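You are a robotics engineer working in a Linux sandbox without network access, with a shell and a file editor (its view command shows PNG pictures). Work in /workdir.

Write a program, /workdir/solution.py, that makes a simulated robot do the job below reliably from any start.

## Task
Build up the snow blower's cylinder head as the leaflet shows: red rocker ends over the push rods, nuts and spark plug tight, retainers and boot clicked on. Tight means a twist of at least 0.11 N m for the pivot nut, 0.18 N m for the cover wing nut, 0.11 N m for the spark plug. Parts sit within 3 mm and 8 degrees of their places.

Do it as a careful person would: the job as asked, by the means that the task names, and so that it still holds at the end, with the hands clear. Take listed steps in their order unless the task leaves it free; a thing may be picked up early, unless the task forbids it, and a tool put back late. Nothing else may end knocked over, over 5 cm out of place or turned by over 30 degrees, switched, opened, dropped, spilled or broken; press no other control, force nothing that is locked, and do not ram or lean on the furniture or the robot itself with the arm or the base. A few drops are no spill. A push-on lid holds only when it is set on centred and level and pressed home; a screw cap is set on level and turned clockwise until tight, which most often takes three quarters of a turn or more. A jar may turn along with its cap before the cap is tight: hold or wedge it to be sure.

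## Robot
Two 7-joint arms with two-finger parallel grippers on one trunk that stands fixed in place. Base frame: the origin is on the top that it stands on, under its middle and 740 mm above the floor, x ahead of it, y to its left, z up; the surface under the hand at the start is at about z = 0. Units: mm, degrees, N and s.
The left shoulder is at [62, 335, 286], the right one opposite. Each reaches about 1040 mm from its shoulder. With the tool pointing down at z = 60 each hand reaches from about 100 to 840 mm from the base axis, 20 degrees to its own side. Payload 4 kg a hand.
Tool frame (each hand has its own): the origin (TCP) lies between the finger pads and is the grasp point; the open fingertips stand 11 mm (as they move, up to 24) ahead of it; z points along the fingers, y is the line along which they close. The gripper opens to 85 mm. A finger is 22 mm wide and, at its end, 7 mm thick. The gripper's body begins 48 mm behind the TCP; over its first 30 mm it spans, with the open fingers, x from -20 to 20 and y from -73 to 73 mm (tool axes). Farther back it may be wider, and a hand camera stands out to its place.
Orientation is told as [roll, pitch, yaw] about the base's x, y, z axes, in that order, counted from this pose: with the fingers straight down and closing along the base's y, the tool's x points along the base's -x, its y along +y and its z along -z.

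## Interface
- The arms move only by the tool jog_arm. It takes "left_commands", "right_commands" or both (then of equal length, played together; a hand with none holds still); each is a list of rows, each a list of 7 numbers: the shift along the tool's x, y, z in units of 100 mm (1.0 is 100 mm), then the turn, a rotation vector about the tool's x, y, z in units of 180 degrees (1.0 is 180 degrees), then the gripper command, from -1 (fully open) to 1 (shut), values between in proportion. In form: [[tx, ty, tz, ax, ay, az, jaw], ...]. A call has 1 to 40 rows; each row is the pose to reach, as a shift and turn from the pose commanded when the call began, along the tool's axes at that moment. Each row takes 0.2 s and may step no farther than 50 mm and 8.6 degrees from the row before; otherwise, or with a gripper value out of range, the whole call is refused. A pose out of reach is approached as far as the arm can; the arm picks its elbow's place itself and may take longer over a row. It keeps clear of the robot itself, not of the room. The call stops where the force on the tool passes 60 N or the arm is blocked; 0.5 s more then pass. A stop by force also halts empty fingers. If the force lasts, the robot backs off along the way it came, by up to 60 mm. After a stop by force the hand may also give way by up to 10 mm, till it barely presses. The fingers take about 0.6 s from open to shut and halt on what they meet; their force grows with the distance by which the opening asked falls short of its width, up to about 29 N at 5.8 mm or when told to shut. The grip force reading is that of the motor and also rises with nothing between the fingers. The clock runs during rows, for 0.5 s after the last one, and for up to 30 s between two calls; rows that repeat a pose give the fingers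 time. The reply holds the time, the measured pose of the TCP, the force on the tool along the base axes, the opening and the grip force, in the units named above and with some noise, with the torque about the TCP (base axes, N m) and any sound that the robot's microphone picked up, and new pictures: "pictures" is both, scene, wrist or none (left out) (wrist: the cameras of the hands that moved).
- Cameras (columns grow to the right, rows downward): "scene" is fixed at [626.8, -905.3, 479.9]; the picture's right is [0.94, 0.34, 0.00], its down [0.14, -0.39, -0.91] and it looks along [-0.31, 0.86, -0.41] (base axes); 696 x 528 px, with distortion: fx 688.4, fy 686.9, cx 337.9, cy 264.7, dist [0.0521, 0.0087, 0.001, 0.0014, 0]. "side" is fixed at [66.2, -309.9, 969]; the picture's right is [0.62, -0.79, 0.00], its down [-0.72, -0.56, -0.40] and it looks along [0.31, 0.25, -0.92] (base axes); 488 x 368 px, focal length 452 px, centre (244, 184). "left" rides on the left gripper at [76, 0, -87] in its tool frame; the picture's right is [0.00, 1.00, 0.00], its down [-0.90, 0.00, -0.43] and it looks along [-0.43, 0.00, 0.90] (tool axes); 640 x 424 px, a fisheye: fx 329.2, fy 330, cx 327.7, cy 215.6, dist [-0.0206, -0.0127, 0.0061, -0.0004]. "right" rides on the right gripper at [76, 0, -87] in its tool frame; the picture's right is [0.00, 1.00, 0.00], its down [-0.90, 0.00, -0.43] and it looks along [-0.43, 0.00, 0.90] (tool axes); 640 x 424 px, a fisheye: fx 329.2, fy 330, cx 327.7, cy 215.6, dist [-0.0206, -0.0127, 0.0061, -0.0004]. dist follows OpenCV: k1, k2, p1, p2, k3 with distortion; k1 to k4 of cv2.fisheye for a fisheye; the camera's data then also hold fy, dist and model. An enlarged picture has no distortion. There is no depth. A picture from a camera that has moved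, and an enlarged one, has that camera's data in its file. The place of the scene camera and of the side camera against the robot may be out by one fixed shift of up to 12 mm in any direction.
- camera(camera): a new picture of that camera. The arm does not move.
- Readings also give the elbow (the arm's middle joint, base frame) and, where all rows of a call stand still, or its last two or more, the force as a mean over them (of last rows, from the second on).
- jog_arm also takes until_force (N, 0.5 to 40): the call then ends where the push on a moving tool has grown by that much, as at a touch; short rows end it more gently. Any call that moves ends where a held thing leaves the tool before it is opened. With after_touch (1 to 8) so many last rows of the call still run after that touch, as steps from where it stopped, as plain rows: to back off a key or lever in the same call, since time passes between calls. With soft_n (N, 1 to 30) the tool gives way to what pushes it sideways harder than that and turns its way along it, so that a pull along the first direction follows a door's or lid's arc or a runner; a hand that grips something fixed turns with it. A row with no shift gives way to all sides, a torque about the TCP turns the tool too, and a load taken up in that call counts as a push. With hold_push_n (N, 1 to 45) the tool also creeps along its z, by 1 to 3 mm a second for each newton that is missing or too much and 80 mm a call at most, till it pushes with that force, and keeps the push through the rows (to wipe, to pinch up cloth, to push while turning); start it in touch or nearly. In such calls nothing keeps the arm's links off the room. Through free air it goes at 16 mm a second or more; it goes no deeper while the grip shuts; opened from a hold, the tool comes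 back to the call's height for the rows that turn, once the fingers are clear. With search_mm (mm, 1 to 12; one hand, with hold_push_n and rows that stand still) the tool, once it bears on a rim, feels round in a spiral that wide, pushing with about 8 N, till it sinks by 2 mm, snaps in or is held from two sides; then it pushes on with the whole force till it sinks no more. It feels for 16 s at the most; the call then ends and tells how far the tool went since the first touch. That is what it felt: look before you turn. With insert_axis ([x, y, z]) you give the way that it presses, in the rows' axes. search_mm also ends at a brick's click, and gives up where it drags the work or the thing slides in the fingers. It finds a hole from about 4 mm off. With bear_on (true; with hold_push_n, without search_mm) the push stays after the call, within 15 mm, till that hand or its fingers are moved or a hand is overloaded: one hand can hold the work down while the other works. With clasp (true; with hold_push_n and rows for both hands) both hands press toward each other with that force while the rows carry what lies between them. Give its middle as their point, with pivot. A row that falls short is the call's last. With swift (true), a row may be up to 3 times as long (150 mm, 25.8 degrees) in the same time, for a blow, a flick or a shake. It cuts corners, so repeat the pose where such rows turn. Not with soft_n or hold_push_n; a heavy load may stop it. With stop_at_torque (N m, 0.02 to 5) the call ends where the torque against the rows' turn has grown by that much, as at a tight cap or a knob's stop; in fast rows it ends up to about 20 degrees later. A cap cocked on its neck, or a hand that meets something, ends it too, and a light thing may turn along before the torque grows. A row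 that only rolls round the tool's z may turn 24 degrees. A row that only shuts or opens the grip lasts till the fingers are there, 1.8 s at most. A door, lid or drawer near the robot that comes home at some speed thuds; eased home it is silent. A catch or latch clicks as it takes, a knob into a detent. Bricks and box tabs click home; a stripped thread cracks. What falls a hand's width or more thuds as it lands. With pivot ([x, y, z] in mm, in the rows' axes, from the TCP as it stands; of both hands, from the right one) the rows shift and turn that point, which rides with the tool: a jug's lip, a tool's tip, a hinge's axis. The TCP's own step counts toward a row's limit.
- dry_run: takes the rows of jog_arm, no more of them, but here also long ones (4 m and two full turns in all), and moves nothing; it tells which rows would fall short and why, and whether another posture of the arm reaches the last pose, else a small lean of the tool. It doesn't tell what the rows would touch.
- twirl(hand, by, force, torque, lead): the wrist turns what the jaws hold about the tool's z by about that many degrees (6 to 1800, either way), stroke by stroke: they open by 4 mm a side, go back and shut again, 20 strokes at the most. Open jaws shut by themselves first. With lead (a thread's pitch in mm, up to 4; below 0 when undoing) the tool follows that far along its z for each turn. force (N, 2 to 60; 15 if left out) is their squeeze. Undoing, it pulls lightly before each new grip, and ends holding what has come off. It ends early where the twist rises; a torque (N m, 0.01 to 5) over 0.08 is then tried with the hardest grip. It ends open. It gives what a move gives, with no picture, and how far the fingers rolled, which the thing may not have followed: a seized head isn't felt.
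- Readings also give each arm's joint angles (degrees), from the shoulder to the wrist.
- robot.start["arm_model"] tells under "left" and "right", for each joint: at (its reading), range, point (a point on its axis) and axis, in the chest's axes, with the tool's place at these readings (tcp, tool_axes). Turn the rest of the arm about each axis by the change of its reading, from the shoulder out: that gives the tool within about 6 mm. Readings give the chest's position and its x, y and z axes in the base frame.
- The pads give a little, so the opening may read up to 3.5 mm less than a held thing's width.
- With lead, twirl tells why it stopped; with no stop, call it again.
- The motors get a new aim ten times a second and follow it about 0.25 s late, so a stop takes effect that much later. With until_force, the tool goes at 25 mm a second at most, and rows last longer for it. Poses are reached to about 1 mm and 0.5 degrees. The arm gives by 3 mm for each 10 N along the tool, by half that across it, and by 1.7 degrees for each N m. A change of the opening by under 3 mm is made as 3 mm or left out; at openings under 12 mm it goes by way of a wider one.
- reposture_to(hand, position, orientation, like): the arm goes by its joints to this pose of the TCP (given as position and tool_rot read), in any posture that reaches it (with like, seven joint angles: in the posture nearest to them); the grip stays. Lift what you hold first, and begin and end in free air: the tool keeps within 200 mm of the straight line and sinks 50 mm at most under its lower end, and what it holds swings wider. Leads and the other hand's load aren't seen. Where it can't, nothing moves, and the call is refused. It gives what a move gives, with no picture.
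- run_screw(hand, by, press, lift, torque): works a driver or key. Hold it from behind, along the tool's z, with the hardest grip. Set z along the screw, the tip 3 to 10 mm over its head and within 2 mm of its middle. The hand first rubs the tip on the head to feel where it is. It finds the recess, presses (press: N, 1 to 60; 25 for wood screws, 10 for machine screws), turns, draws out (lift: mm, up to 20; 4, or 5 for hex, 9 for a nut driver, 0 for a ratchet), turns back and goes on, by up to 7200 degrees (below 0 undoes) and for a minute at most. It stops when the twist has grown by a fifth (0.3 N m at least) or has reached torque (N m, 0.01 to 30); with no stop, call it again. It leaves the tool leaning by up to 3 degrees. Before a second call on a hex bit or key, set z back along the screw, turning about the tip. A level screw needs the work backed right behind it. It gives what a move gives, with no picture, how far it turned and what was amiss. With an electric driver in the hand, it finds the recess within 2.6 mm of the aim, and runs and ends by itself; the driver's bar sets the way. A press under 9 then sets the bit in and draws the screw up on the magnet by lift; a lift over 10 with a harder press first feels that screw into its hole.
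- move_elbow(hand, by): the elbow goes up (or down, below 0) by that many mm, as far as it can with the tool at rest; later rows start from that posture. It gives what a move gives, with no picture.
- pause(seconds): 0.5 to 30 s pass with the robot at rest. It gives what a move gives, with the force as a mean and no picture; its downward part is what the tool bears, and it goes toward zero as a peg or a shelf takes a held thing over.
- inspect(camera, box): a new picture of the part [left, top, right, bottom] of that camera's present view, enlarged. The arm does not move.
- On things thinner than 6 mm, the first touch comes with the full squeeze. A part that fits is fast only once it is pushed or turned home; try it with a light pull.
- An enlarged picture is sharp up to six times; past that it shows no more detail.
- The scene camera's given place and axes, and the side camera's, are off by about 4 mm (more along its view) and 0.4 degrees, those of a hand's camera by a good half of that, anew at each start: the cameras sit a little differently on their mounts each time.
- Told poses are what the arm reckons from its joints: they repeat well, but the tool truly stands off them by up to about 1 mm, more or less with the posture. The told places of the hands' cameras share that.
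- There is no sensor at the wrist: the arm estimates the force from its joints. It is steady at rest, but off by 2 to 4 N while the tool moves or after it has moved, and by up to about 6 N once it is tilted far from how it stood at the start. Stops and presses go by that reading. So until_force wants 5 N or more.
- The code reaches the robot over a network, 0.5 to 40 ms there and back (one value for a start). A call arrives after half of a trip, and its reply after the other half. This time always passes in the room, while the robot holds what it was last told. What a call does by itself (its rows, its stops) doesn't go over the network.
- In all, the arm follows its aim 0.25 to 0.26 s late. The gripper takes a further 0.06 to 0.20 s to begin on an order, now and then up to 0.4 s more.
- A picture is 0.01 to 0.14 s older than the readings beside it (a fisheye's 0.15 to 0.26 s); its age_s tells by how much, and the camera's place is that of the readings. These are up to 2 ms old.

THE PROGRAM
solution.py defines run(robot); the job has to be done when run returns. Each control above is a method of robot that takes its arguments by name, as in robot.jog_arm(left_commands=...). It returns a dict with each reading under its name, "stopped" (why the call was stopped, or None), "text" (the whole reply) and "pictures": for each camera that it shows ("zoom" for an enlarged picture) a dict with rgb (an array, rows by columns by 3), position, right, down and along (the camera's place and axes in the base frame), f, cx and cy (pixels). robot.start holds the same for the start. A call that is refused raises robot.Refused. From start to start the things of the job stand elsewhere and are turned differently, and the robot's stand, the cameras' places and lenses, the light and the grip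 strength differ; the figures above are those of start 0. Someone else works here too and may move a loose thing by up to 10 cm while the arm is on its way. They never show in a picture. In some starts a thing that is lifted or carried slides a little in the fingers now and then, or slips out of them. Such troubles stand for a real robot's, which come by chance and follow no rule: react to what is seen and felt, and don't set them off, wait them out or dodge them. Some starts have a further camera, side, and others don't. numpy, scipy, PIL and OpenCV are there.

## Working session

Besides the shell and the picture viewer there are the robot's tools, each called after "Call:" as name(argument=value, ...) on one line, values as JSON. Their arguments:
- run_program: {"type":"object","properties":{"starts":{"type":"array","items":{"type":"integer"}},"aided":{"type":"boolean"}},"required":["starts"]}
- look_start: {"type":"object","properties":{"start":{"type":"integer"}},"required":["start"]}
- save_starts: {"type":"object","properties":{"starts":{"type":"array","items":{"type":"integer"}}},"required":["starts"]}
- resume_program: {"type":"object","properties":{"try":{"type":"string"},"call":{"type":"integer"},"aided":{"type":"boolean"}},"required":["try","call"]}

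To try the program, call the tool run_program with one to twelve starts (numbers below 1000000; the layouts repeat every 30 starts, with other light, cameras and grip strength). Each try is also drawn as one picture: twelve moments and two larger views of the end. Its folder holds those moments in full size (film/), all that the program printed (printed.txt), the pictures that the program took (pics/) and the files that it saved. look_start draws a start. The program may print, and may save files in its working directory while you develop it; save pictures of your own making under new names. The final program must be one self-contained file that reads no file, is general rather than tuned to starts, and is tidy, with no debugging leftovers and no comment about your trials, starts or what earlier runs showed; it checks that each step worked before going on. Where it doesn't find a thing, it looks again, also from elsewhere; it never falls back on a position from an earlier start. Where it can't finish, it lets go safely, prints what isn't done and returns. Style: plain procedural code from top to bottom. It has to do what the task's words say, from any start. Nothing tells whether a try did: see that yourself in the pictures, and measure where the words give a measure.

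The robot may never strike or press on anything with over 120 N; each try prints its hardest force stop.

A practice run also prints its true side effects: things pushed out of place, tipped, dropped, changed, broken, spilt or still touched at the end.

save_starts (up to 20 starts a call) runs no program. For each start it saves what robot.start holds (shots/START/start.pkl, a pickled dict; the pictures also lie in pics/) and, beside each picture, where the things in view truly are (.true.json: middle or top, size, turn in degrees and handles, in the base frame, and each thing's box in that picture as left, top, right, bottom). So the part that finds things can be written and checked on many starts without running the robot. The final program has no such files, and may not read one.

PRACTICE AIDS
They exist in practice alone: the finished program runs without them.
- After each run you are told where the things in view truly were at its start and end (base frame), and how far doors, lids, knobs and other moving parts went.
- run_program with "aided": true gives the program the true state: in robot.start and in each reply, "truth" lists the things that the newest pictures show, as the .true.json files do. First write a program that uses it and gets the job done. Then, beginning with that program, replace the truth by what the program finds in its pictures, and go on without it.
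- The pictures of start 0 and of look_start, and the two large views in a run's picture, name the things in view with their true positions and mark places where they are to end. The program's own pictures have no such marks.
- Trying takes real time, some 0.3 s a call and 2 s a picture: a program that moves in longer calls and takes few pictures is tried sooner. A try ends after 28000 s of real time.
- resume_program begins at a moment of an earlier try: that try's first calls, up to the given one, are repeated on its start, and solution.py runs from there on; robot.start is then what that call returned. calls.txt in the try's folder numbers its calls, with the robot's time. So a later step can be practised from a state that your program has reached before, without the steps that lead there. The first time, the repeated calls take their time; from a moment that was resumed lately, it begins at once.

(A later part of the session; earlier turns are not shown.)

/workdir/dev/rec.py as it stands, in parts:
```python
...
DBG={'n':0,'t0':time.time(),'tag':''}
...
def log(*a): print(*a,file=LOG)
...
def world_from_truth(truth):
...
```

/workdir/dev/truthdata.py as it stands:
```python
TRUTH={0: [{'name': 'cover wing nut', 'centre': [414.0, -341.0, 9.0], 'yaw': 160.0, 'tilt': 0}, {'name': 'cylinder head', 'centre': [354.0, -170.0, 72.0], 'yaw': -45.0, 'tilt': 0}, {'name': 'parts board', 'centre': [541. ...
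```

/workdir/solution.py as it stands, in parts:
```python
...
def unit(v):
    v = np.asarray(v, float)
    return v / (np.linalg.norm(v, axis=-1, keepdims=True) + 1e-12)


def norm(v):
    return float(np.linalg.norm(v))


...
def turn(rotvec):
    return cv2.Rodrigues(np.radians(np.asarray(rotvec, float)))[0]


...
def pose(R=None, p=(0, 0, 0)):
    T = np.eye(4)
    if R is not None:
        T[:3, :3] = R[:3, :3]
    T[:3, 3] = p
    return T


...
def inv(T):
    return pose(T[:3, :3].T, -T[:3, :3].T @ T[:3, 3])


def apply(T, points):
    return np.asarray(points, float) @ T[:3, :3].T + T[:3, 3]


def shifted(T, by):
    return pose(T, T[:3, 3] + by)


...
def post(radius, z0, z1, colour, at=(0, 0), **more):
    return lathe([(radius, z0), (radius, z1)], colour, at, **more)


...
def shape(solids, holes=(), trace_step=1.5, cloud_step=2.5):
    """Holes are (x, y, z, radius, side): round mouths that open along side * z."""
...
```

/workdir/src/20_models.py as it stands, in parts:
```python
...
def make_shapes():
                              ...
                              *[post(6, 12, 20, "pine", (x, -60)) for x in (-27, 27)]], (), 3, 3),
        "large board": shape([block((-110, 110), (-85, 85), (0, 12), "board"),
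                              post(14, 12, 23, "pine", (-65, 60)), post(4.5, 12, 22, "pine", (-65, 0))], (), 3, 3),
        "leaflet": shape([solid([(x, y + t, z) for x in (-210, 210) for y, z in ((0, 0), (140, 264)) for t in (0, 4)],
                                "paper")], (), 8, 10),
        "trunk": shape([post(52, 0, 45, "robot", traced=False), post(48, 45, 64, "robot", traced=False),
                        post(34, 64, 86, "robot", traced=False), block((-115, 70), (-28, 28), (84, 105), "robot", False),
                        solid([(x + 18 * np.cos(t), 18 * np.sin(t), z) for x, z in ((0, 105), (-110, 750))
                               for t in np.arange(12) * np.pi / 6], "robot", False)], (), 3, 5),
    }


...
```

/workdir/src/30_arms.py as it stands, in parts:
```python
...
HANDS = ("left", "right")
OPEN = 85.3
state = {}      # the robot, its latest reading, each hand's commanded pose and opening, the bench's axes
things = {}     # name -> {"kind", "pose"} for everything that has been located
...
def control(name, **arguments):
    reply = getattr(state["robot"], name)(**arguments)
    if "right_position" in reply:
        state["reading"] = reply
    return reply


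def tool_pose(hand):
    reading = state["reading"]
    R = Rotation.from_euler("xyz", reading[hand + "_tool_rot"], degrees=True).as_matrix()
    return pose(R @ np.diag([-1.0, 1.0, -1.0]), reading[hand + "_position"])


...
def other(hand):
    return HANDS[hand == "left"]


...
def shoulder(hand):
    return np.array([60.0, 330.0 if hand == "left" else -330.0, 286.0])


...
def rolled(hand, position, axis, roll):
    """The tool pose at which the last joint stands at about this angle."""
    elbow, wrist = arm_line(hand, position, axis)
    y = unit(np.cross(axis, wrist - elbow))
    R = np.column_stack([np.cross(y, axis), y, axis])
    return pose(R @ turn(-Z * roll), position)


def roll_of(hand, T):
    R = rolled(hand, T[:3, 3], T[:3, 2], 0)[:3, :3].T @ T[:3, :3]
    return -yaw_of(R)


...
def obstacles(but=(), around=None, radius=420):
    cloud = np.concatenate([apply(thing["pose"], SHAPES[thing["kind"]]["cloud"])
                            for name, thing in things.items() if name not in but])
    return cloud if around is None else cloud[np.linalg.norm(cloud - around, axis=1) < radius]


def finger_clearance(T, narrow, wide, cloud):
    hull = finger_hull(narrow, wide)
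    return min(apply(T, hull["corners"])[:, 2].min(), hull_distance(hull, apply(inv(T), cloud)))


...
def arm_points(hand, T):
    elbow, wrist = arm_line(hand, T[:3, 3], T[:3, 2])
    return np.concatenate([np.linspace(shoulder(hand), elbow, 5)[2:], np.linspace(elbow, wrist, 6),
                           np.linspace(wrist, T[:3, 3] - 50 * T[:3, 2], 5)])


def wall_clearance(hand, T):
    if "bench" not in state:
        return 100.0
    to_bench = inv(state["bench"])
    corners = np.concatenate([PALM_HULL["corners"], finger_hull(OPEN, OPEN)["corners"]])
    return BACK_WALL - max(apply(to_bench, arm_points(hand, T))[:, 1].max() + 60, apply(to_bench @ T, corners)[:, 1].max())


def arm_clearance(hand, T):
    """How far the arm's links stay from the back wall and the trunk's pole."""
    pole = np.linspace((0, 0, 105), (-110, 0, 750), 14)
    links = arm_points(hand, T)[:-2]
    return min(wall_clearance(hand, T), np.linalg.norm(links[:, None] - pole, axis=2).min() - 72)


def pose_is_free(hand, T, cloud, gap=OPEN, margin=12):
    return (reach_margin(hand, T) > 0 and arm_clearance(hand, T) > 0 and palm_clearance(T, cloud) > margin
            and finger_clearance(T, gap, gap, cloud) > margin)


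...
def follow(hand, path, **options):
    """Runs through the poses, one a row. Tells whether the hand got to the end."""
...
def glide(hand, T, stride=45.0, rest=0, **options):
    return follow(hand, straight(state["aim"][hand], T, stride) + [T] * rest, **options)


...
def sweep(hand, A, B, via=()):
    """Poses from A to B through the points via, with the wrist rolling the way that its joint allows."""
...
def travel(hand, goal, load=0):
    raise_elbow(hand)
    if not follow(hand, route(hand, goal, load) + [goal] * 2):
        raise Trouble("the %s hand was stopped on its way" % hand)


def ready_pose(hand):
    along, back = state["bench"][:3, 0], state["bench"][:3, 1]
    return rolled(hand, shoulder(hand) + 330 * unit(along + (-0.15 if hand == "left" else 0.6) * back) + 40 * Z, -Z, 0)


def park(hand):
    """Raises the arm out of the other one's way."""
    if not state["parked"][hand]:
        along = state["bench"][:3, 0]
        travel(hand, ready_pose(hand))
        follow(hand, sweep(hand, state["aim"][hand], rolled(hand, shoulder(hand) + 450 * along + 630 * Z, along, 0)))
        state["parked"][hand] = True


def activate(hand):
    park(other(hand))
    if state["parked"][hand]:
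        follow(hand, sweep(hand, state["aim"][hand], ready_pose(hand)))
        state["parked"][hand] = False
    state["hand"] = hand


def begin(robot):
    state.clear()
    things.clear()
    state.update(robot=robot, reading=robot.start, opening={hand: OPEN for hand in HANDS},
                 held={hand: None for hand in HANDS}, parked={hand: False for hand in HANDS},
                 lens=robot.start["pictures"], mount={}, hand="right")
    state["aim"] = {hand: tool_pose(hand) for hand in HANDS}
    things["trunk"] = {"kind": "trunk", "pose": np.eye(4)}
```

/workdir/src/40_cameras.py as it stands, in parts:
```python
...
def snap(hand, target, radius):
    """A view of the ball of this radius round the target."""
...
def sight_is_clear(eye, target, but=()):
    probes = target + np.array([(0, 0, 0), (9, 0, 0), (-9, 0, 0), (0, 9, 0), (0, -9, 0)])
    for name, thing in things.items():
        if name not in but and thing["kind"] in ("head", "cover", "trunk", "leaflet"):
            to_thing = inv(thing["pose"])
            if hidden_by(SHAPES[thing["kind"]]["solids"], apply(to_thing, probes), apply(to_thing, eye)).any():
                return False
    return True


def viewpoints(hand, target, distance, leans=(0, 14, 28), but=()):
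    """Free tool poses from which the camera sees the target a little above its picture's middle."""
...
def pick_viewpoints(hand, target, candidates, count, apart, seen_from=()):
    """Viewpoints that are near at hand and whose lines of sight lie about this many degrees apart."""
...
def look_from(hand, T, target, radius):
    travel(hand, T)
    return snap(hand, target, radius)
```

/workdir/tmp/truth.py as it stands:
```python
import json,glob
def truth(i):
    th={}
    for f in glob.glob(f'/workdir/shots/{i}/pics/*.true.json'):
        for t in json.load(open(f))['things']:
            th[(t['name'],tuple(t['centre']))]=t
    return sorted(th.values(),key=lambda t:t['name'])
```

View /workdir/tmp/m.png

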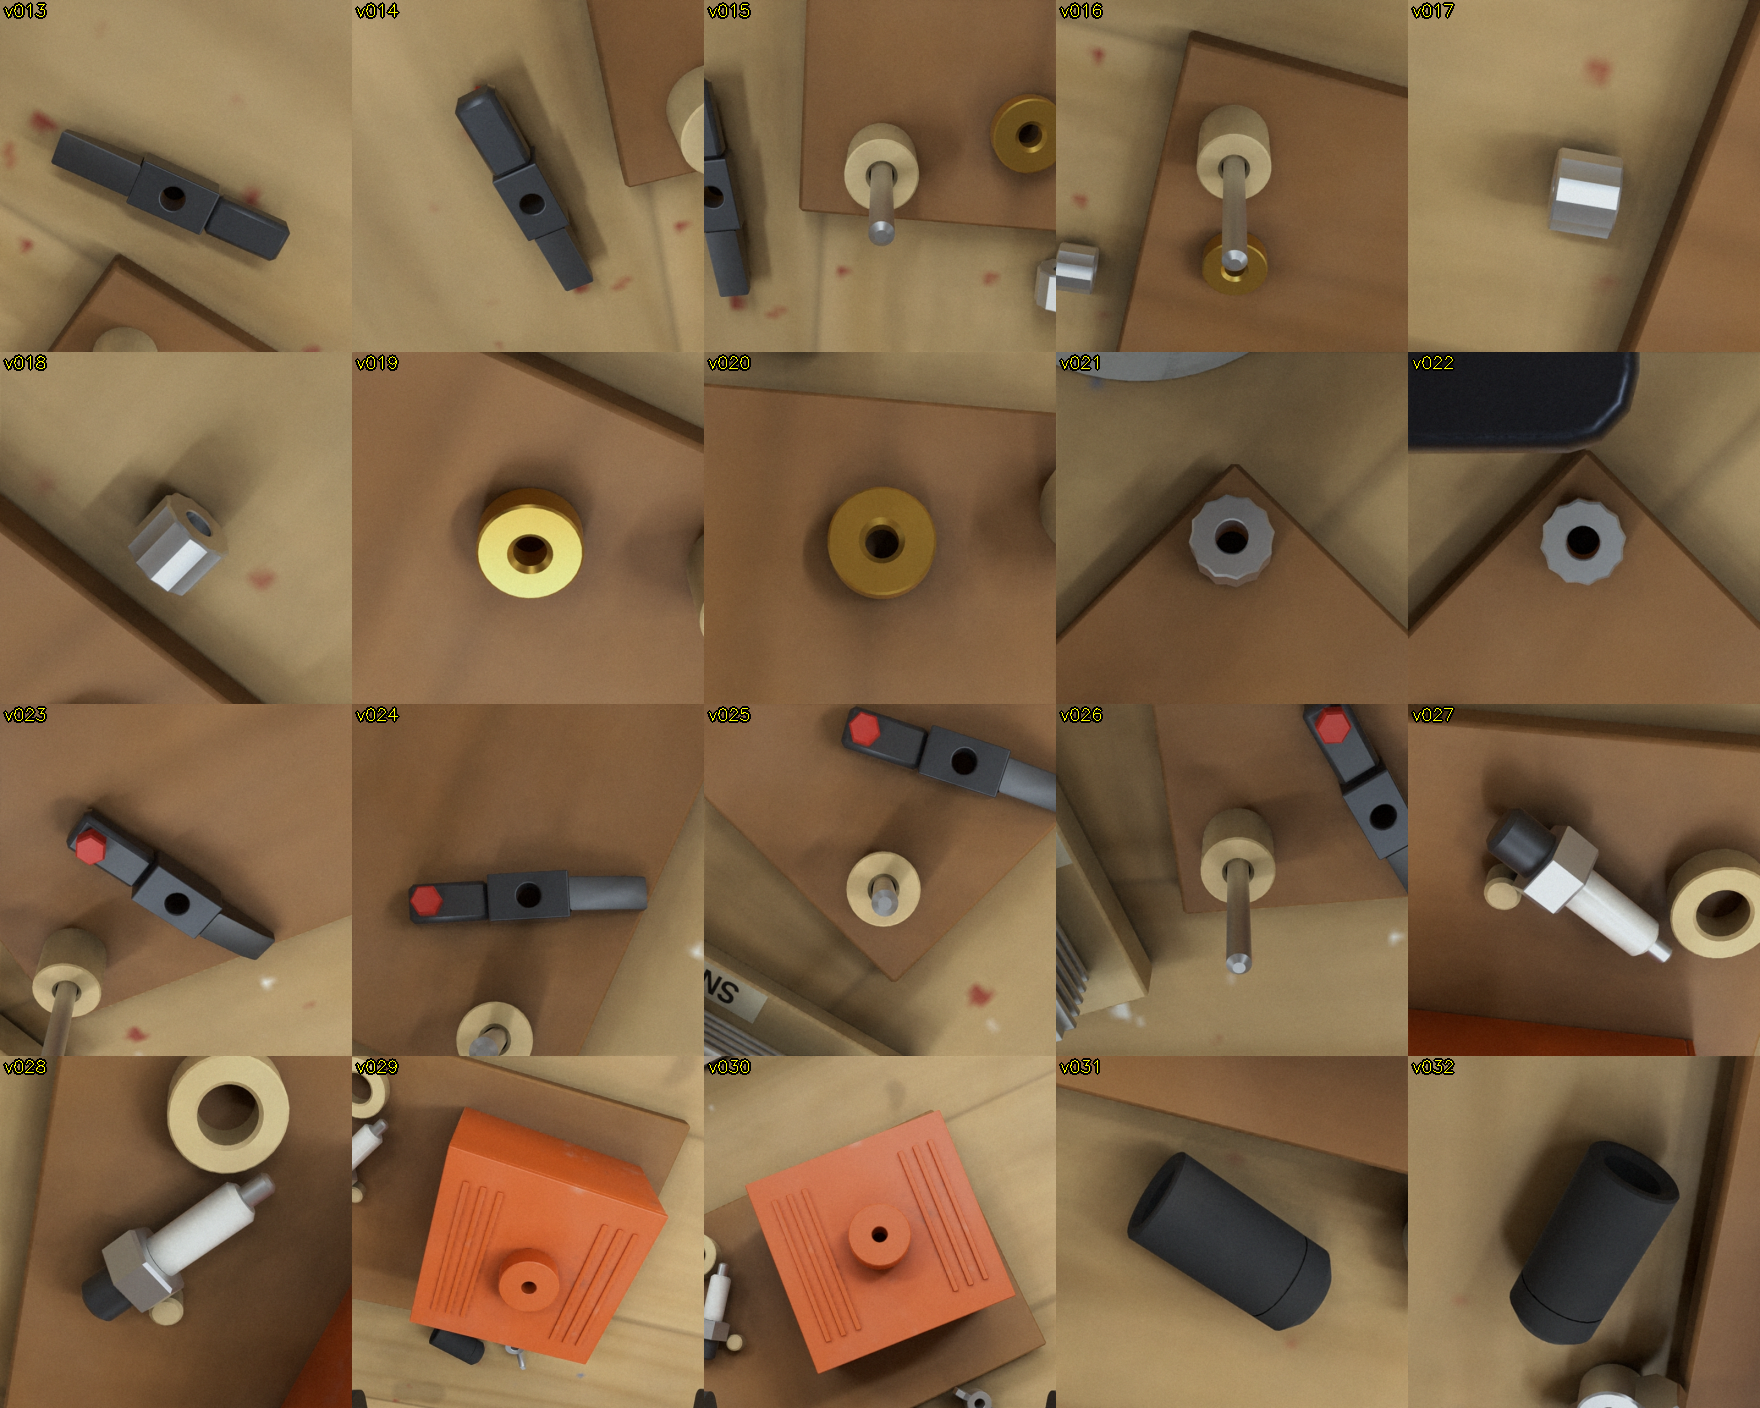

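```bash
cd /workdir && python3 - <<'E'
import re
s=open('src/30_arms.py').read()
old=s[s.index('def arm_clearance'):s.index('def pose_is_free')]
new='''def arm_clearance(hand, T):
    """How far the arm's links stay from the back wall, the trunk's pole and the other arm."""
    pole = np.linspace((0, 0, 105), (-110, 0, 750), 14)
    neighbour = np.concatenate([np.linspace(shoulder(other(hand)), state["reading"][other(hand) + "_elbow"], 8),
                                arm_points(other(hand), state["aim"][other(hand)])[3:]])
    links = arm_points(hand, T)[:-2, None]
    return min(wall_clearance(hand, T), np.linalg.norm(links - pole, axis=2).min() - 72,
               np.linalg.norm(links - neighbour, axis=2).min() - 120)


'''
s=s.replace(old,new)
old=s[s.index('def ready_pose'):s.index('def activate')]
new='''def ready_pose(hand):
    """A pose high over the bench, close to the arm's own base and clear of the wall."""
    cloud = obstacles()[::5]
    poses = [rolled(hand, shoulder(hand) + 330 * turn(Z * yaw) @ X + 40 * Z, -Z, 0) for yaw in range(-25, -85, -8)]
    return max(poses, key=lambda T: min(wall_clearance(hand, T), finger_clearance(T, OPEN, OPEN, cloud), 25))


def park(hand):
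    """Raises the arm out of the other one's way."""
    if not state["parked"][hand]:
        ready = ready_pose(hand)
        travel(hand, ready)
        away = state["bench"][:3, 0] if hand == "right" else unit((ready[:3, 3] - shoulder(hand)) * [1, 1, 0])
        follow(hand, sweep(hand, state["aim"][hand], rolled(hand, shoulder(hand) + 500 * away + 610 * Z, away, 0)))
        state["parked"][hand] = True


'''
s=s.replace(old,new)
s=s.replace('''    things["trunk"] = {"kind": "trunk", "pose": np.eye(4)}
''','''    things["trunk"] = {"kind": "trunk", "pose": np.eye(4)}
    for hand in HANDS:
        things[hand + " base"] = {"kind": "arm base", "pose": pose(None, shoulder(hand) * [1, 1, 0])}
''')
open('src/30_arms.py','w').write(s)
s=open('src/20_models.py').read()
s=s.replace('''"robot", False)], (), 3, 5),
''','''"robot", False)], (), 3, 5),
        "arm base": shape([post(58, 0, 345, "robot", sides=16, traced=False)], (), 3, 8),
''')
open('src/20_models.py','w').write(s)
s=open('src/40_cameras.py').read()
s=s.replace('("head", "cover", "trunk", "leaflet")','("head", "cover", "trunk", "leaflet", "arm base")')
open('src/40_cameras.py','w').write(s)
E
cat > dev/collect.py <<'E'
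def run(robot):
    begin(robot); h='right'
    DBG['tag']='lookout'
    y=min(-250,tool_pose('left')[1,3]-300)
    R=turn(Z*215)@turn(Y*-6)@np.diag([-1.,1,-1]); T=pose(R,(330,y,490))
    follow(h,sweep(h,state['aim'][h],T)+[T]*2)
    for P in ((230,50,0),(380,-190,0),(500,-420,0)): snap(h,np.array(P,float),420)
    r=control('camera',camera='right'); pickle.dump(dict(pic=r['pictures']['right'],tool=tool_pose(h)),open('fish.pkl','wb'))
    truth=TRUTH
    th=min(truth.values(),key=lambda T:sum(min(norm(np.array(a['centre'])-b['centre']) for b in T) for a in robot.start['truth']))
    world_from_truth(th); pickle.dump(th,open('truth.pkl','wb'))
    park('right')
    T=state['aim']['left']; s=apply(inv(state['bench']),T[:3,3])[1]
    glide('left',shifted(T,-state['bench'][:3,1]*max(0,s-120)))
    H=things['head']['pose'][:3,3]+60*Z
    for h in HANDS:
      try:
        activate(h); DBG['tag']='calib'
        C=viewpoints(h,H,280,(-10,0,14,28),['head']); log(len(C))
        for T in sorted(pick_viewpoints(h,H,C,4,40),key=lambda T:roll_of(h,T)): look_from(h,T,H,115)
        for z in (['small board'] if h=='left' else ['small board','large board']):
            DBG['tag']='zone '+z; P=things[z]['pose'][:3,3]+10*Z
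            C=viewpoints(h,P,430,(0,14,28,40),['cover 1']); log(len(C))
            for T in pick_viewpoints(h,P,C,2 if z=='small board' else 3,25): look_from(h,T,P,215)
        for n,t in sorted(things.items(),key=lambda a:a[1]['pose'][1,3]*(-1 if h=='right' else 1)):
            P=t['pose'][:3,3]
            if 'tilt' not in t or t.get('done'): continue
            if h=='left' and (norm((P-shoulder('right'))[:2])>330 or P[0]>300): continue
            DBG['tag']='close '+n
            C=viewpoints(h,P,260 if t['kind']=='cover' else 190,(-12,0,14,28),[n]); log(n,len(C))
            try:
                for T in pick_viewpoints(h,P,C,2,35): look_from(h,T,P,{'cover':90,'rocker':50,'plug':45,'rod':45}.get(t['kind'],35))
                t['done']=len(C)>1
            except Trouble as e: log('TROUBLE',e); print(e)
      except Trouble as e: log('TROUBLE2',e); print(e)
    print('real',round(time.time()-DBG['t0']),'cpu',round(time.process_time()),'views',DBG['n'],[n for n,t in things.items() if 'tilt' in t and not t.get('done')])
E
cat src/[1-4]*.py dev/rec.py dev/truthdata.py dev/collect.py > solution.py; python3 -c "import solution" ; rm -f log.txt
python3 - <<'E'
import sys,numpy as np; sys.path.insert(0,'/workdir/tmp')
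from truth import truth
A=[]
for i in range(30):
    T=truth(i); rods=sorted([np.array(t['centre']) for t in T if t['name']=='push rod'],key=lambda p:-p[1]); u=rods[1]-rods[0]; u/=np.linalg.norm(u); s=np.cross([0,0,1],u); o=(rods[0]+rods[1])/2-60*s
    for t in T:
        d=np.array(t['centre'])-o; A.append((t['name'],d@u,d@s))
for n in sorted({a[0] for a in A}):
    B=np.array([a[1:] for a in A if a[0]==n]); print(n,len(B),B.min(0).round(),B.max(0).round())
E
```

```text
cover wing nut 30 [ 399. -114.] [534.  12.]
cylinder head 30 [212. -98.] [282.  56.]
leaflet 13 [343. 229.] [419. 271.]
parts board 17 [  0. -17.] [504.  12.]
pivot nut 60 [-132.  -87.] [121. 104.]
plug boot 30 [ 397. -169.] [517.  18.]
push rod 60 [-81.  60.] [81. 60.]
rocker arm 60 [-118.  -94.] [ 84. 113.]
spark plug 30 [344. -93.] [571. 109.]
spring retainer 60 [-125. -108.] [112.  95.]
valve cover 30 [ 502. -110.] [554.  14.]
valve spring 60 [ -45. -113.] [79. -9.]
```

Call:
run_program(starts=[0,1,4,5,6,8,10,14,17,20,22,23], aided=true)

```text
start 0: the program ran to its end; ended at 156 s after 99 calls; force stops 0; side effects: none; picture: runs/008_start0/film.png
truly, at the start (base frame, mm): cylinder head middle [354.0, -170.0, 72.0], turned -45.0 degrees; valve spring middle [139.0, -81.0, 11.0], turned -70.0 degrees; push rod middle [187.0, 110.0, 45.0], turned -45.0 degrees; rocker arm middle [182.0, 60.0, 19.0], turned 59.0 degrees; valve spring middle [183.0, -112.0, 11.0], turned 39.0 degrees; push rod middle [301.0, -4.0, 45.0], turned -45.0 degrees; rocker arm middle [289.0, 56.0, 15.0], turned -103.0 degrees; valve cover middle [522.0, -390.0, 52.0], turned -99.0 degrees; spring retainer middle [81.0, 17.0, 16.0], turned 26.0 degrees; pivot nut middle [167.0, 132.0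, 7.0], turned -173.0 degrees; spring retainer middle [214.0, -90.0, 16.0], turned -45.0 degrees; pivot nut middle [263.0, 1.0, 19.0], turned -141.0 degrees; cover wing nut middle [414.0, -341.0, 9.0], turned 160.0 degrees; spark plug middle [543.0, -194.0, 14.0], turned 15.0 degrees; plug boot middle [495.0, -258.0, 22.0], turned 58.0 degrees; parts board middle [541.0, -329.0, 12.0], turned -45.0 degrees
truly, at the end (base frame, mm): cylinder head middle [354.0, -170.0, 72.0], turned -45.0 degrees; valve spring middle [139.0, -81.0, 11.0], turned -70.0 degrees; push rod middle [187.0, 110.0, 45.0], turned -45.0 degrees; rocker arm middle [182.0, 60.0, 19.0], turned 59.0 degrees; valve spring middle [183.0, -112.0, 11.0], turned 39.0 degrees; push rod middle [301.0, -4.0, 45.0], turned -45.0 degrees; rocker arm middle [289.0, 56.0, 15.0], turned -103.0 degrees; valve cover middle [522.0, -390.0, 52.0], turned -99.0 degrees; spring retainer middle [81.0, 17.0, 16.0], turned 26.0 degrees; pivot nut middle [167.0, 132.0, 7.0], turned -173.0 degrees; spring retainer middle [214.0, -90.0, 16.0], turned -45.0 degrees; pivot nut middle [263.0, 1.0, 19.0], turned -141.0 degrees; cover wing nut middle [414.0, -341.0, 9.0], turned 160.0 degrees; spark plug middle [543.0, -194.0, 14.0], turned 15.0 degrees; plug boot middle [495.0, -258.0, 22.0], turned 58.0 degrees; parts board middle [541.0, -329.0, 12.0], turned -45.0 degrees
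real 325 cpu 9 views 46 []

start 1: the program ran to its end; ended at 173 s after 100 calls; force stops 0; side effects: none; picture: runs/008_start1/film.png
truly, at the start (base frame, mm): cylinder head middle [358.0, -238.0, 72.0], turned -49.0 degrees; valve spring middle [128.0, -129.0, 11.0], turned -43.0 degrees; push rod middle [187.0, 39.0, 45.0], turned -45.0 degrees; rocker arm middle [271.0, 16.0, 7.0], turned -17.0 degrees; valve spring middle [209.0, -107.0, 23.0], turned 66.0 degrees; push rod middle [301.0, -74.0, 45.0], turned -45.0 degrees; rocker arm middle [270.0, -101.0, 19.0], turned -121.0 degrees; valve cover middle [506.0, -517.0, 49.0], turned -81.0 degrees; spring retainer middle [117.0, -31.0, 16.0], turned 73.0 degrees; pivot nut middle [123.0, 28.0, 8.0], turned -137.0 degrees; spring retainer middle [66.0, -42.0, 10.0], turned -125.0 degrees; pivot nut middle [213.0, -23.0, 19.0], turned -40.0 degrees; cover wing nut middle [432.0, -409.0, 21.0], turned 81.0 degrees; spark plug middle [594.0, -309.0, 9.0], turned 35.0 degrees; plug boot middle [477.0, -355.0, 22.0], turned -41.0 degrees; leaflet middle [637.0, -139.0, 133.0], turned -45.0 degrees
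truly, at the end (base frame, mm): cylinder head middle [358.0, -238.0, 72.0], turned -49.0 degrees; valve spring middle [128.0, -129.0, 11.0], turned -43.0 degrees; push rod middle [187.0, 39.0, 45.0], turned -45.0 degrees; rocker arm middle [271.0, 16.0, 7.0], turned -17.0 degrees; valve spring middle [209.0, -107.0, 23.0], turned 66.0 degrees; push rod middle [301.0, -74.0, 45.0], turned -45.0 degrees; rocker arm middle [270.0, -101.0, 19.0], turned -121.0 degrees; valve cover middle [506.0, -517.0, 49.0], turned -81.0 degrees; spring retainer middle [117.0, -31.0, 16.0], turned 73.0 degrees; pivot nut middle [123.0, 28.0, 8.0], turned -137.0 degrees; spring retainer middle [66.0, -42.0, 10.0], turned -125.0 degrees; pivot nut middle [213.0, -23.0, 19.0], turned -40.0 degrees; cover wing nut middle [432.0, -409.0, 21.0], turned 81.0 degrees; spark plug middle [594.0, -309.0, 9.0], turned 35.0 degrees; plug boot middle [477.0, -355.0, 22.0], turned -41.0 degrees; parts board middle [541.0, -400.0, 12.0], turned -45.0 degrees
real 324 cpu 8 views 46 []

start 4: the program ran to its end; ended at 162 s after 99 calls; force stops 0; side effects: none; picture: runs/008_start4/film.png
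truly, at the start (base frame, mm): cylinder head middle [268.0, -112.0, 72.0], turned 142.0 degrees; valve spring middle [108.0, 40.0, 23.0], turned 120.0 degrees; push rod middle [117.0, 180.0, 45.0], turned -45.0 degrees; rocker arm middle [147.0, 106.0, 19.0], turned -45.0 degrees; valve spring middle [66.0, -13.0, 10.0], turned -44.0 degrees; push rod middle [230.0, 67.0, 45.0], turned -45.0 degrees; rocker arm middle [206.0, 91.0, 19.0], turned 148.0 degrees; valve cover middle [505.0, -290.0, 52.0], turned -45.0 degrees; spring retainer middle [133.0, 207.0, 11.0], turned -157.0 degrees; pivot nut middle [12.0, 148.0, 7.0], turned -102.0 degrees; spring retainer middle [144.0, -19.0, 16.0], turned -45.0 degrees; pivot nut middle [186.0, 23.0, 19.0], turned -45.0 degrees; cover wing nut middle [410.0, -264.0, 21.0], turned -77.0 degrees; spark plug middle [488.0, -192.0, 22.0], turned 174.0 degrees; plug boot middle [350.0, -361.0, 10.0], turned -115.0 degrees; leaflet middle [575.0, -21.0, 133.0], turned -55.0 degrees
truly, at the end (base frame, mm): cylinder head middle [268.0, -112.0, 72.0], turned 142.0 degrees; valve spring middle [108.0, 40.0, 23.0], turned 120.0 degrees; push rod middle [117.0, 180.0, 45.0], turned -45.0 degrees; rocker arm middle [147.0, 106.0, 19.0], turned -45.0 degrees; valve spring middle [66.0, -13.0, 10.0], turned -44.0 degrees; push rod middle [230.0, 67.0, 45.0], turned -45.0 degrees; rocker arm middle [206.0, 91.0, 19.0], turned 148.0 degrees; valve cover middle [505.0, -290.0, 52.0], turned -45.0 degrees; spring retainer middle [133.0, 207.0, 11.0], turned -157.0 degrees; pivot nut middle [12.0, 148.0, 7.0], turned -102.0 degrees; spring retainer middle [144.0, -19.0, 16.0], turned -45.0 degrees; pivot nut middle [186.0, 23.0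, 19.0], turned -45.0 degrees; cover wing nut middle [410.0, -264.0, 21.0], turned -77.0 degrees; spark plug middle [488.0, -192.0, 22.0], turned 174.0 degrees; plug boot middle [350.0, -361.0, 10.0], turned -115.0 degrees; parts board middle [472.0, -256.0, 12.0], turned -45.0 degrees
real 314 cpu 9 views 46 []

start 5: the program ran to its end; ended at 168 s after 100 calls; force stops 0; side effects: none; picture: runs/008_start5/film.png
truly, at the start (base frame, mm): cylinder head middle [354.0, -170.0, 72.0], turned -45.0 degrees; valve spring middle [116.0, -42.0, 11.0], turned 138.0 degrees; push rod middle [187.0, 110.0, 45.0], turned -45.0 degrees; rocker arm middle [201.0, 48.0, 19.0], turned -45.0 degrees; valve spring middle [154.0, -100.0, 10.0], turned 139.0 degrees; push rod middle [301.0, -4.0, 45.0], turned -45.0 degrees; rocker arm middle [239.0, 10.0, 19.0], turned -45.0 degrees; valve cover middle [579.0, -382.0, 52.0], turned -56.0 degrees; spring retainer middle [101.0, 23.0, 16.0], turned -45.0 degrees; pivot nut middle [257.0, 90.0, 7.0], turned 87.0 degrees; spring retainer middle [214.0, -90.0, 16.0], turned -45.0 degrees; pivot nut middle [257.0, -47.0, 19.0], turned -45.0 degrees; cover wing nut middle [463.0, -359.0, 21.0], turned 121.0 degrees; spark plug middle [438.0, -288.0, 22.0], turned 77.0 degrees; plug boot middle [482.0, -426.0, 20.0], turned -137.0 degrees; leaflet middle [675.0, -109.0, 133.0], turned -50.0 degrees
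truly, at the end (base frame, mm): cylinder head middle [354.0, -170.0, 72.0], turned -45.0 degrees; valve spring middle [116.0, -42.0, 11.0], turned 138.0 degrees; push rod middle [187.0, 110.0, 45.0], turned -45.0 degrees; rocker arm middle [201.0, 48.0, 19.0], turned -45.0 degrees; valve spring middle [154.0, -100.0, 10.0], turned 139.0 degrees; push rod middle [301.0, -4.0, 45.0], turned -45.0 degrees; rocker arm middle [239.0, 10.0, 19.0], turned -45.0 degrees; valve cover middle [579.0, -382.0, 52.0], turned -56.0 degrees; spring retainer middle [101.0, 23.0, 16.0], turned -45.0 degrees; pivot nut middle [257.0, 90.0, 7.0], turned 87.0 degrees; spring retainer middle [214.0, -90.0, 16.0], turned -45.0 degrees; pivot nut middle [257.0, -47.0, 19.0], turned -45.0 degrees; cover wing nut middle [463.0, -359.0, 21.0], turned 121.0 degrees; spark plug middle [438.0, -288.0, 22.0], turned 77.0 degrees; plug boot middle [482.0, -426.0, 20.0], turned -137.0 degrees; parts board middle [552.0, -342.0, 12.0], turned -56.0 degrees
real 331 cpu 9 views 46 []

start 6: the program ran to its end; ended at 171 s after 102 calls; force stops 0; side effects: none; picture: runs/008_start6/film.png
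truly, at the start (base frame, mm): cylinder head middle [331.0, -349.0, 72.0], turned -115.0 degrees; valve spring middle [184.0, -257.0, 11.0], turned -151.0 degrees; push rod middle [187.0, -32.0, 45.0], turned -45.0 degrees; rocker arm middle [201.0, -93.0, 19.0], turned -45.0 degrees; valve spring middle [124.0, -208.0, 11.0], turned -69.0 degrees; push rod middle [301.0, -145.0, 45.0], turned -45.0 degrees; rocker arm middle [239.0, -131.0, 19.0], turned -45.0 degrees; valve cover middle [574.0, -539.0, 52.0], turned -148.0 degrees; spring retainer middle [79.0, -143.0, 10.0], turned 154.0 degrees; pivot nut middle [262.0, -188.0, 19.0], turned 154.0 degrees; spring retainer middle [214.0, -231.0, 16.0], turned -45.0 degrees; pivot nut middle [246.0, -29.0, 8.0], turned -46.0 degrees; cover wing nut middle [503.0, -474.0, 21.0], turned -161.0 degrees; spark plug middle [593.0, -379.0, 15.0], turned 45.0 degrees; plug boot middle [493.0, -422.0, 32.0], turned -45.0 degrees; parts board middle [541.0, -470.0, 12.0], turned -45.0 degrees
truly, at the end (base frame, mm): cylinder head middle [331.0, -349.0, 72.0], turned -115.0 degrees; valve spring middle [184.0, -257.0, 11.0], turned -151.0 degrees; push rod middle [187.0, -32.0, 45.0], turned -45.0 degrees; rocker arm middle [201.0, -93.0, 19.0], turned -45.0 degrees; valve spring middle [124.0, -208.0, 11.0], turned -69.0 degrees; push rod middle [301.0, -145.0, 45.0], turned -45.0 degrees; rocker arm middle [239.0, -131.0, 19.0], turned -45.0 degrees; valve cover middle [574.0, -539.0, 52.0], turned -148.0 degrees; spring retainer middle [79.0, -143.0, 10.0], turned 154.0 degrees; pivot nut middle [262.0, -188.0, 19.0], turned 154.0 degrees; spring retainer middle [214.0, -231.0, 16.0], turned -45.0 degrees;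 pivot nut middle [246.0, -29.0, 8.0], turned -46.0 degrees; cover wing nut middle [503.0, -474.0, 21.0], turned -161.0 degrees; spark plug middle [593.0, -379.0, 15.0], turned 45.0 degrees; plug boot middle [493.0, -422.0, 32.0], turned -45.0 degrees; parts board middle [541.0, -470.0, 12.0], turned -45.0 degrees
real 319 cpu 8 views 46 []

start 8: the program ran to its end; ended at 164 s after 101 calls; force stops 0; side effects: none; picture: runs/008_start8/film.png
truly, at the start (base frame, mm): cylinder head middle [317.0, -76.0, 72.0], turned -109.0 degrees; valve spring middle [68.0, 57.0, 23.0], turned -45.0 degrees; push rod middle [117.0, 180.0, 45.0], turned -45.0 degrees; rocker arm middle [182.0, 16.0, 19.0], turned -134.0 degrees; valve spring middle [106.0, 18.0, 23.0], turned -45.0 degrees; push rod middle [230.0, 67.0, 45.0], turned -45.0 degrees; rocker arm middle [165.0, 113.0, 19.0], turned -27.0 degrees; valve cover middle [525.0, -305.0, 52.0], turned -52.0 degrees; spring retainer middle [1.0, 83.0, 11.0], turned 68.0 degrees; pivot nut middle [235.0, 121.0, 8.0], turned -46.0 degrees; spring retainer middle [38.0, 165.0, 4.0], turned -58.0 degrees; pivot nut middle [199.0, 60.0, 19.0], turned -45.0 degrees; cover wing nut middle [441.0, -248.0, 21.0], turned 126.0 degrees; spark plug middle [553.0, -208.0, 22.0], turned 92.0 degrees; plug boot middle [432.0, -316.0, 22.0], turned 171.0 degrees; parts board middle [496.0, -267.0, 12.0], turned -52.0 degrees
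truly, at the end (base frame, mm): cylinder head middle [317.0, -76.0, 72.0], turned -109.0 degrees; valve spring middle [68.0, 57.0, 23.0], turned -45.0 degrees; push rod middle [117.0, 180.0, 45.0], turned -45.0 degrees; rocker arm middle [182.0, 16.0, 19.0], turned -134.0 degrees; valve spring middle [106.0, 18.0, 23.0], turned -45.0 degrees; push rod middle [230.0, 67.0, 45.0], turned -45.0 degrees; rocker arm middle [165.0, 113.0, 19.0], turned -27.0 degrees; valve cover middle [525.0, -305.0, 52.0], turned -52.0 degrees; spring retainer middle [1.0, 83.0, 11.0], turned 68.0 degrees; pivot nut middle [235.0, 121.0, 8.0], turned -46.0 degrees; spring retainer middle [38.0, 165.0, 4.0], turned -58.0 degrees; pivot nut middle [199.0, 60.0, 19.0], turned -45.0 degrees; cover wing nut middle [441.0, -248.0, 21.0], turned 126.0 degrees; spark plug middle [553.0, -208.0, 22.0], turned 92.0 degrees; plug boot middle [432.0, -316.0, 22.0], turned 171.0 degrees; parts board middle [496.0, -267.0, 12.0], turned -52.0 degrees
real 311 cpu 8 views 46 []

start 10: the program ran to its end; ended at 165 s after 101 calls; force stops 0; side effects: none; picture: runs/008_start10/film.png
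truly, at the start (base frame, mm): cylinder head middle [303.0, -58.0, 72.0], turned 40.0 degrees; valve spring middle [105.0, -35.0, 11.0], turned 115.0 degrees; push rod middle [117.0, 180.0, 45.0], turned -45.0 degrees; rocker arm middle [92.0, 209.0, 7.0], turned -19.0 degrees; valve spring middle [80.0, 76.0, 23.0], turned -115.0 degrees; push rod middle [230.0, 67.0, 45.0], turned -45.0 degrees; rocker arm middle [168.0, 81.0, 19.0], turned -45.0 degrees; valve cover middle [500.0, -326.0, 52.0], turned -9.0 degrees; spring retainer middle [118.0, 125.0, 16.0], turned -74.0 degrees; pivot nut middle [73.0, 136.0, 19.0], turned -45.0 degrees; spring retainer middle [158.0, 151.0, 16.0], turned 78.0 degrees; pivot nut middle [225.0, 21.0, 8.0], turned 45.0 degrees; cover wing nut middle [358.0, -281.0, 14.0], turned 60.0 degrees; spark plug middle [355.0, -181.0, 9.0], turned 111.0 degrees; plug boot middle [444.0, -234.0, 22.0], turned -105.0 degrees; leaflet middle [550.0, 11.0, 133.0], turned -46.0 degrees
truly, at the end (base frame, mm): cylinder head middle [303.0, -58.0, 72.0], turned 40.0 degrees; valve spring middle [105.0, -35.0, 11.0], turned 115.0 degrees; push rod middle [117.0, 180.0, 45.0], turned -45.0 degrees; rocker arm middle [92.0, 209.0, 7.0], turned -19.0 degrees; valve spring middle [80.0, 76.0, 23.0], turned -115.0 degrees; push rod middle [230.0, 67.0, 45.0], turned -45.0 degrees; rocker arm middle [168.0, 81.0, 19.0], turned -45.0 degrees; valve cover middle [500.0, -326.0, 52.0], turned -9.0 degrees; spring retainer middle [118.0, 125.0, 16.0], turned -74.0 degrees; pivot nut middle [73.0, 136.0, 19.0], turned -45.0 degrees; spring retainer middle [158.0, 151.0, 16.0], turned 78.0 degrees; pivot nut middle [225.0, 21.0, 8.0], turned 45.0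 degrees; cover wing nut middle [358.0, -281.0, 14.0], turned 60.0 degrees; spark plug middle [355.0, -181.0, 9.0], turned 111.0 degrees; plug boot middle [444.0, -234.0, 22.0], turned -105.0 degrees; parts board middle [470.0, -258.0, 12.0], turned -45.0 degrees
real 335 cpu 10 views 46 []

start 14: the program ran to its end; ended at 163 s after 105 calls; force stops 0; side effects: none; picture: runs/008_start14/film.png
truly, at the start (base frame, mm): cylinder head middle [267.0, -99.0, 72.0], turned -41.0 degrees; valve spring middle [113.0, 42.0, 23.0], turned -158.0 degrees; push rod middle [117.0, 180.0, 45.0], turned -45.0 degrees; rocker arm middle [130.0, 119.0, 19.0], turned -45.0 degrees; valve spring middle [89.0, 11.0, 23.0], turned 111.0 degrees; push rod middle [230.0, 67.0, 45.0], turned -45.0 degrees; rocker arm middle [168.0, 81.0, 19.0], turned -45.0 degrees; valve cover middle [410.0, -352.0, 48.0], turned -142.0 degrees; spring retainer middle [30.0, 94.0, 16.0], turned -45.0 degrees; pivot nut middle [91.0, 153.0, 19.0], turned -112.0 degrees; spring retainer middle [237.0, 108.0, 10.0], turned 98.0 degrees; pivot nut middle [202.0, 55.0, 19.0], turned 97.0 degrees; cover wing nut middle [380.0, -252.0, 21.0], turned -45.0 degrees; spark plug middle [468.0, -102.0, 9.0], turned 6.0 degrees; plug boot middle [422.0, -210.0, 32.0], turned -45.0 degrees; parts board middle [470.0, -258.0, 12.0], turned -45.0 degrees
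truly, at the end (base frame, mm): cylinder head middle [267.0, -99.0, 72.0], turned -41.0 degrees; valve spring middle [113.0, 42.0, 23.0], turned -158.0 degrees; push rod middle [117.0, 180.0, 45.0], turned -45.0 degrees; rocker arm middle [130.0, 119.0, 19.0], turned -45.0 degrees; valve spring middle [89.0, 11.0, 23.0], turned 111.0 degrees; push rod middle [230.0, 67.0, 45.0], turned -45.0 degrees; rocker arm middle [168.0, 81.0, 19.0], turned -45.0 degrees; valve cover middle [410.0, -352.0, 48.0], turned -142.0 degrees; spring retainer middle [30.0, 94.0, 16.0], turned -45.0 degrees; pivot nut middle [91.0, 153.0, 19.0], turned -112.0 degrees; spring retainer middle [237.0, 108.0, 10.0], turned 98.0 degrees; pivot nut middle [202.0, 55.0, 19.0], turned 97.0 degrees; cover wing nut middle [380.0, -252.0, 21.0], turned -45.0 degrees; spark plug middle [468.0, -102.0, 9.0], turned 6.0 degrees; plug boot middle [422.0, -210.0, 32.0], turned -45.0 degrees; parts board middle [470.0, -258.0, 12.0], turned -45.0 degrees
real 324 cpu 9 views 46 []

start 17: the program ran to its end; ended at 176 s after 104 calls; force stops 0; side effects: none; picture: runs/008_start17/film.png
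truly, at the start (base frame, mm): cylinder head middle [210.0, -31.0, 72.0], turned 5.0 degrees; valve spring middle [229.0, 257.0, 23.0], turned 27.0 degrees; push rod middle [360.0, 295.0, 45.0], turned -90.0 degrees; rocker arm middle [326.0, 242.0, 19.0], turned -90.0 degrees; valve spring middle [192.0, 197.0, 10.0], turned -93.0 degrees; push rod middle [360.0, 135.0, 45.0], turned -90.0 degrees; rocker arm middle [377.0, 203.0, 19.0], turned -94.0 degrees; valve cover middle [300.0, -313.0, 52.0], turned -90.0 degrees; spring retainer middle [251.0, 324.0, 10.0], turned 140.0 degrees; pivot nut middle [298.0, 295.0, 19.0], turned -90.0 degrees; spring retainer middle [238.0, 135.0, 16.0], turned -90.0 degrees; pivot nut middle [335.0, 102.0, 8.0], turned 180.0 degrees; cover wing nut middle [222.0, -208.0, 21.0], turned -40.0 degrees; spark plug middle [299.0, -169.0, 22.0], turned -99.0 degrees; plug boot middle [189.0, -276.0, 10.0], turned -158.0 degrees; leaflet middle [533.0, -158.0, 133.0], turned -97.0 degrees
truly, at the end (base frame, mm): cylinder head middle [210.0, -31.0, 72.0], turned 5.0 degrees; valve spring middle [229.0, 257.0, 23.0], turned 27.0 degrees; push rod middle [360.0, 295.0, 45.0], turned -90.0 degrees; rocker arm middle [326.0, 242.0, 19.0], turned -90.0 degrees; valve spring middle [192.0, 197.0, 10.0], turned -93.0 degrees; push rod middle [360.0, 135.0, 45.0], turned -90.0 degrees; rocker arm middle [377.0, 203.0, 19.0], turned -94.0 degrees; valve cover middle [300.0, -313.0, 52.0], turned -90.0 degrees; spring retainer middle [251.0, 324.0, 10.0], turned 140.0 degrees; pivot nut middle [298.0, 295.0, 19.0], turned -90.0 degrees; spring retainer middle [238.0, 135.0, 16.0], turned -90.0 degrees; pivot nut middle [335.0, 102.0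, 8.0], turned 180.0 degrees; cover wing nut middle [222.0, -208.0, 21.0], turned -40.0 degrees; spark plug middle [299.0, -169.0, 22.0], turned -99.0 degrees; plug boot middle [189.0, -276.0, 10.0], turned -158.0 degrees; parts board middle [300.0, 215.0, 16.0], turned -90.0 degrees
real 332 cpu 8 views 46 []

start 20: the program ran to its end; ended at 165 s after 100 calls; force stops 0; side effects: none; picture: runs/008_start20/film.png
truly, at the start (base frame, mm): cylinder head middle [383.0, -220.0, 72.0], turned -148.0 degrees; valve spring middle [110.0, -115.0, 11.0], turned -103.0 degrees; push rod middle [187.0, 39.0, 45.0], turned -45.0 degrees; rocker arm middle [201.0, -22.0, 19.0], turned -45.0 degrees; valve spring middle [177.0, -123.0, 23.0], turned -45.0 degrees; push rod middle [301.0, -74.0, 45.0], turned -45.0 degrees; rocker arm middle [239.0, -61.0, 19.0], turned -45.0 degrees; valve cover middle [581.0, -449.0, 52.0], turned -105.0 degrees; spring retainer middle [74.0, -51.0, 16.0], turned 100.0 degrees; pivot nut middle [144.0, -5.0, 19.0], turned -45.0 degrees; spring retainer middle [244.0, -174.0, 11.0], turned -131.0 degrees; pivot nut middle [273.0, 2.0, 7.0], turned 175.0 degrees; cover wing nut middle [449.0, -402.0, 21.0], turned -51.0 degrees; spark plug middle [511.0, -333.0, 22.0], turned -27.0 degrees; plug boot middle [431.0, -455.0, 10.0], turned -168.0 degrees; parts board middle [539.0, -418.0, 12.0], turned -51.0 degrees
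truly, at the end (base frame, mm): cylinder head middle [383.0, -220.0, 72.0], turned -148.0 degrees; valve spring middle [110.0, -115.0, 11.0], turned -103.0 degrees; push rod middle [187.0, 39.0, 45.0], turned -45.0 degrees; rocker arm middle [201.0, -22.0, 19.0], turned -45.0 degrees; valve spring middle [177.0, -123.0, 23.0], turned -45.0 degrees; push rod middle [301.0, -74.0, 45.0], turned -45.0 degrees; rocker arm middle [239.0, -61.0, 19.0], turned -45.0 degrees; valve cover middle [581.0, -449.0, 52.0], turned -105.0 degrees; spring retainer middle [74.0, -51.0, 16.0], turned 100.0 degrees; pivot nut middle [144.0, -5.0, 19.0], turned -45.0 degrees; spring retainer middle [244.0, -174.0, 11.0], turned -131.0 degrees; pivot nut middle [273.0, 2.0, 7.0], turned 175.0 degrees; cover wing nut middle [449.0, -402.0, 21.0], turned -51.0 degrees; spark plug middle [511.0, -333.0, 22.0], turned -27.0 degrees; plug boot middle [431.0, -455.0, 10.0], turned -168.0 degrees; parts board middle [539.0, -418.0, 12.0], turned -51.0 degrees
real 325 cpu 8 views 46 []

start 22: the program ran to its end; ended at 163 s after 98 calls; force stops 0; side effects: none; picture: runs/008_start22/film.png
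truly, at the start (base frame, mm): cylinder head middle [385.0, -305.0, 72.0], turned 29.0 degrees; valve spring middle [139.0, -156.0, 23.0], turned -45.0 degrees; push rod middle [187.0, -32.0, 45.0], turned -45.0 degrees; rocker arm middle [61.0, -119.0, 7.0], turned -146.0 degrees; valve spring middle [140.0, -214.0, 11.0], turned 162.0 degrees; push rod middle [301.0, -145.0, 45.0], turned -45.0 degrees; rocker arm middle [197.0, -87.0, 19.0], turned -50.0 degrees; valve cover middle [601.0, -511.0, 52.0], turned 89.0 degrees; spring retainer middle [146.0, -71.0, 16.0], turned 110.0 degrees; pivot nut middle [284.0, -79.0, 8.0], turned -40.0 degrees; spring retainer middle [334.0, -131.0, 10.0], turned -143.0 degrees; pivot nut middle [232.0, -117.0, 19.0], turned 3.0 degrees; cover wing nut middle [507.0, -432.0, 21.0], turned 65.0 degrees; spark plug middle [544.0, -597.0, 22.0], turned -150.0 degrees; plug boot middle [496.0, -562.0, 16.0], turned -106.0 degrees; parts board middle [541.0, -470.0, 12.0], turned -45.0 degrees
truly, at the end (base frame, mm): cylinder head middle [385.0, -305.0, 72.0], turned 29.0 degrees; valve spring middle [139.0, -156.0, 23.0], turned -45.0 degrees; push rod middle [187.0, -32.0, 45.0], turned -45.0 degrees; rocker arm middle [61.0, -119.0, 7.0], turned -146.0 degrees; valve spring middle [140.0, -214.0, 11.0], turned 162.0 degrees; push rod middle [301.0, -145.0, 45.0], turned -45.0 degrees; rocker arm middle [197.0, -87.0, 19.0], turned -50.0 degrees; valve cover middle [601.0, -511.0, 52.0], turned 89.0 degrees; spring retainer middle [146.0, -71.0, 16.0], turned 110.0 degrees; pivot nut middle [284.0, -79.0, 8.0], turned -40.0 degrees; spring retainer middle [334.0, -131.0, 10.0], turned -143.0 degrees; pivot nut middle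 [232.0, -117.0, 19.0], turned 3.0 degrees; cover wing nut middle [507.0, -432.0, 21.0], turned 65.0 degrees; spark plug middle [544.0, -597.0, 22.0], turned -150.0 degrees; plug boot middle [496.0, -562.0, 16.0], turned -106.0 degrees; parts board middle [541.0, -470.0, 12.0], turned -45.0 degrees
real 331 cpu 9 views 46 []

start 23: the program ran to its end; ended at 154 s after 99 calls; force stops 0; side effects: none; picture: runs/008_start23/film.png
truly, at the start (base frame, mm): cylinder head middle [354.0, -170.0, 72.0], turned -45.0 degrees; valve spring middle [154.0, 4.0, 23.0], turned 170.0 degrees; push rod middle [187.0, 110.0, 45.0], turned -45.0 degrees; rocker arm middle [201.0, 48.0, 19.0], turned -45.0 degrees; valve spring middle [117.0, -20.0, 23.0], turned 102.0 degrees; push rod middle [301.0, -4.0, 45.0], turned -45.0 degrees; rocker arm middle [283.0, 55.0, 18.0], turned -14.0 degrees; valve cover middle [572.0, -340.0, 52.0], turned -140.0 degrees; spring retainer middle [215.0, 132.0, 11.0], turned -42.0 degrees; pivot nut middle [144.0, 66.0, 19.0], turned -45.0 degrees; spring retainer middle [253.0, -91.0, 10.0], turned 119.0 degrees; pivot nut middle [270.0, -28.0, 19.0], turned -13.0 degrees; cover wing nut middle [434.0, -358.0, 12.0], turned -174.0 degrees; spark plug middle [443.0, -262.0, 22.0], turned 135.0 degrees; plug boot middle [467.0, -410.0, 10.0], turned 36.0 degrees; parts board middle [541.0, -329.0, 12.0], turned -45.0 degrees
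truly, at the end (base frame, mm): cylinder head middle [354.0, -170.0, 72.0], turned -45.0 degrees; valve spring middle [154.0, 4.0, 23.0], turned 170.0 degrees; push rod middle [187.0, 110.0, 45.0], turned -45.0 degrees; rocker arm middle [201.0, 48.0, 19.0], turned -45.0 degrees; valve spring middle [117.0, -20.0, 23.0], turned 102.0 degrees; push rod middle [301.0, -4.0, 45.0], turned -45.0 degrees; rocker arm middle [283.0, 55.0, 18.0], turned -14.0 degrees; valve cover middle [572.0, -340.0, 52.0], turned -140.0 degrees; spring retainer middle [215.0, 132.0, 11.0], turned -42.0 degrees; pivot nut middle [144.0, 66.0, 19.0], turned -45.0 degrees; spring retainer middle [253.0, -91.0, 10.0], turned 119.0 degrees; pivot nut middle [270.0, -28.0, 19.0], turned -13.0 degrees; cover wing nut middle [434.0, -358.0, 12.0], turned -174.0 degrees; spark plug middle [443.0, -262.0, 22.0], turned 135.0 degrees; plug boot middle [467.0, -410.0, 10.0], turned 36.0 degrees; parts board middle [541.0, -329.0, 12.0], turned -45.0 degrees
real 319 cpu 9 views 46 []
```

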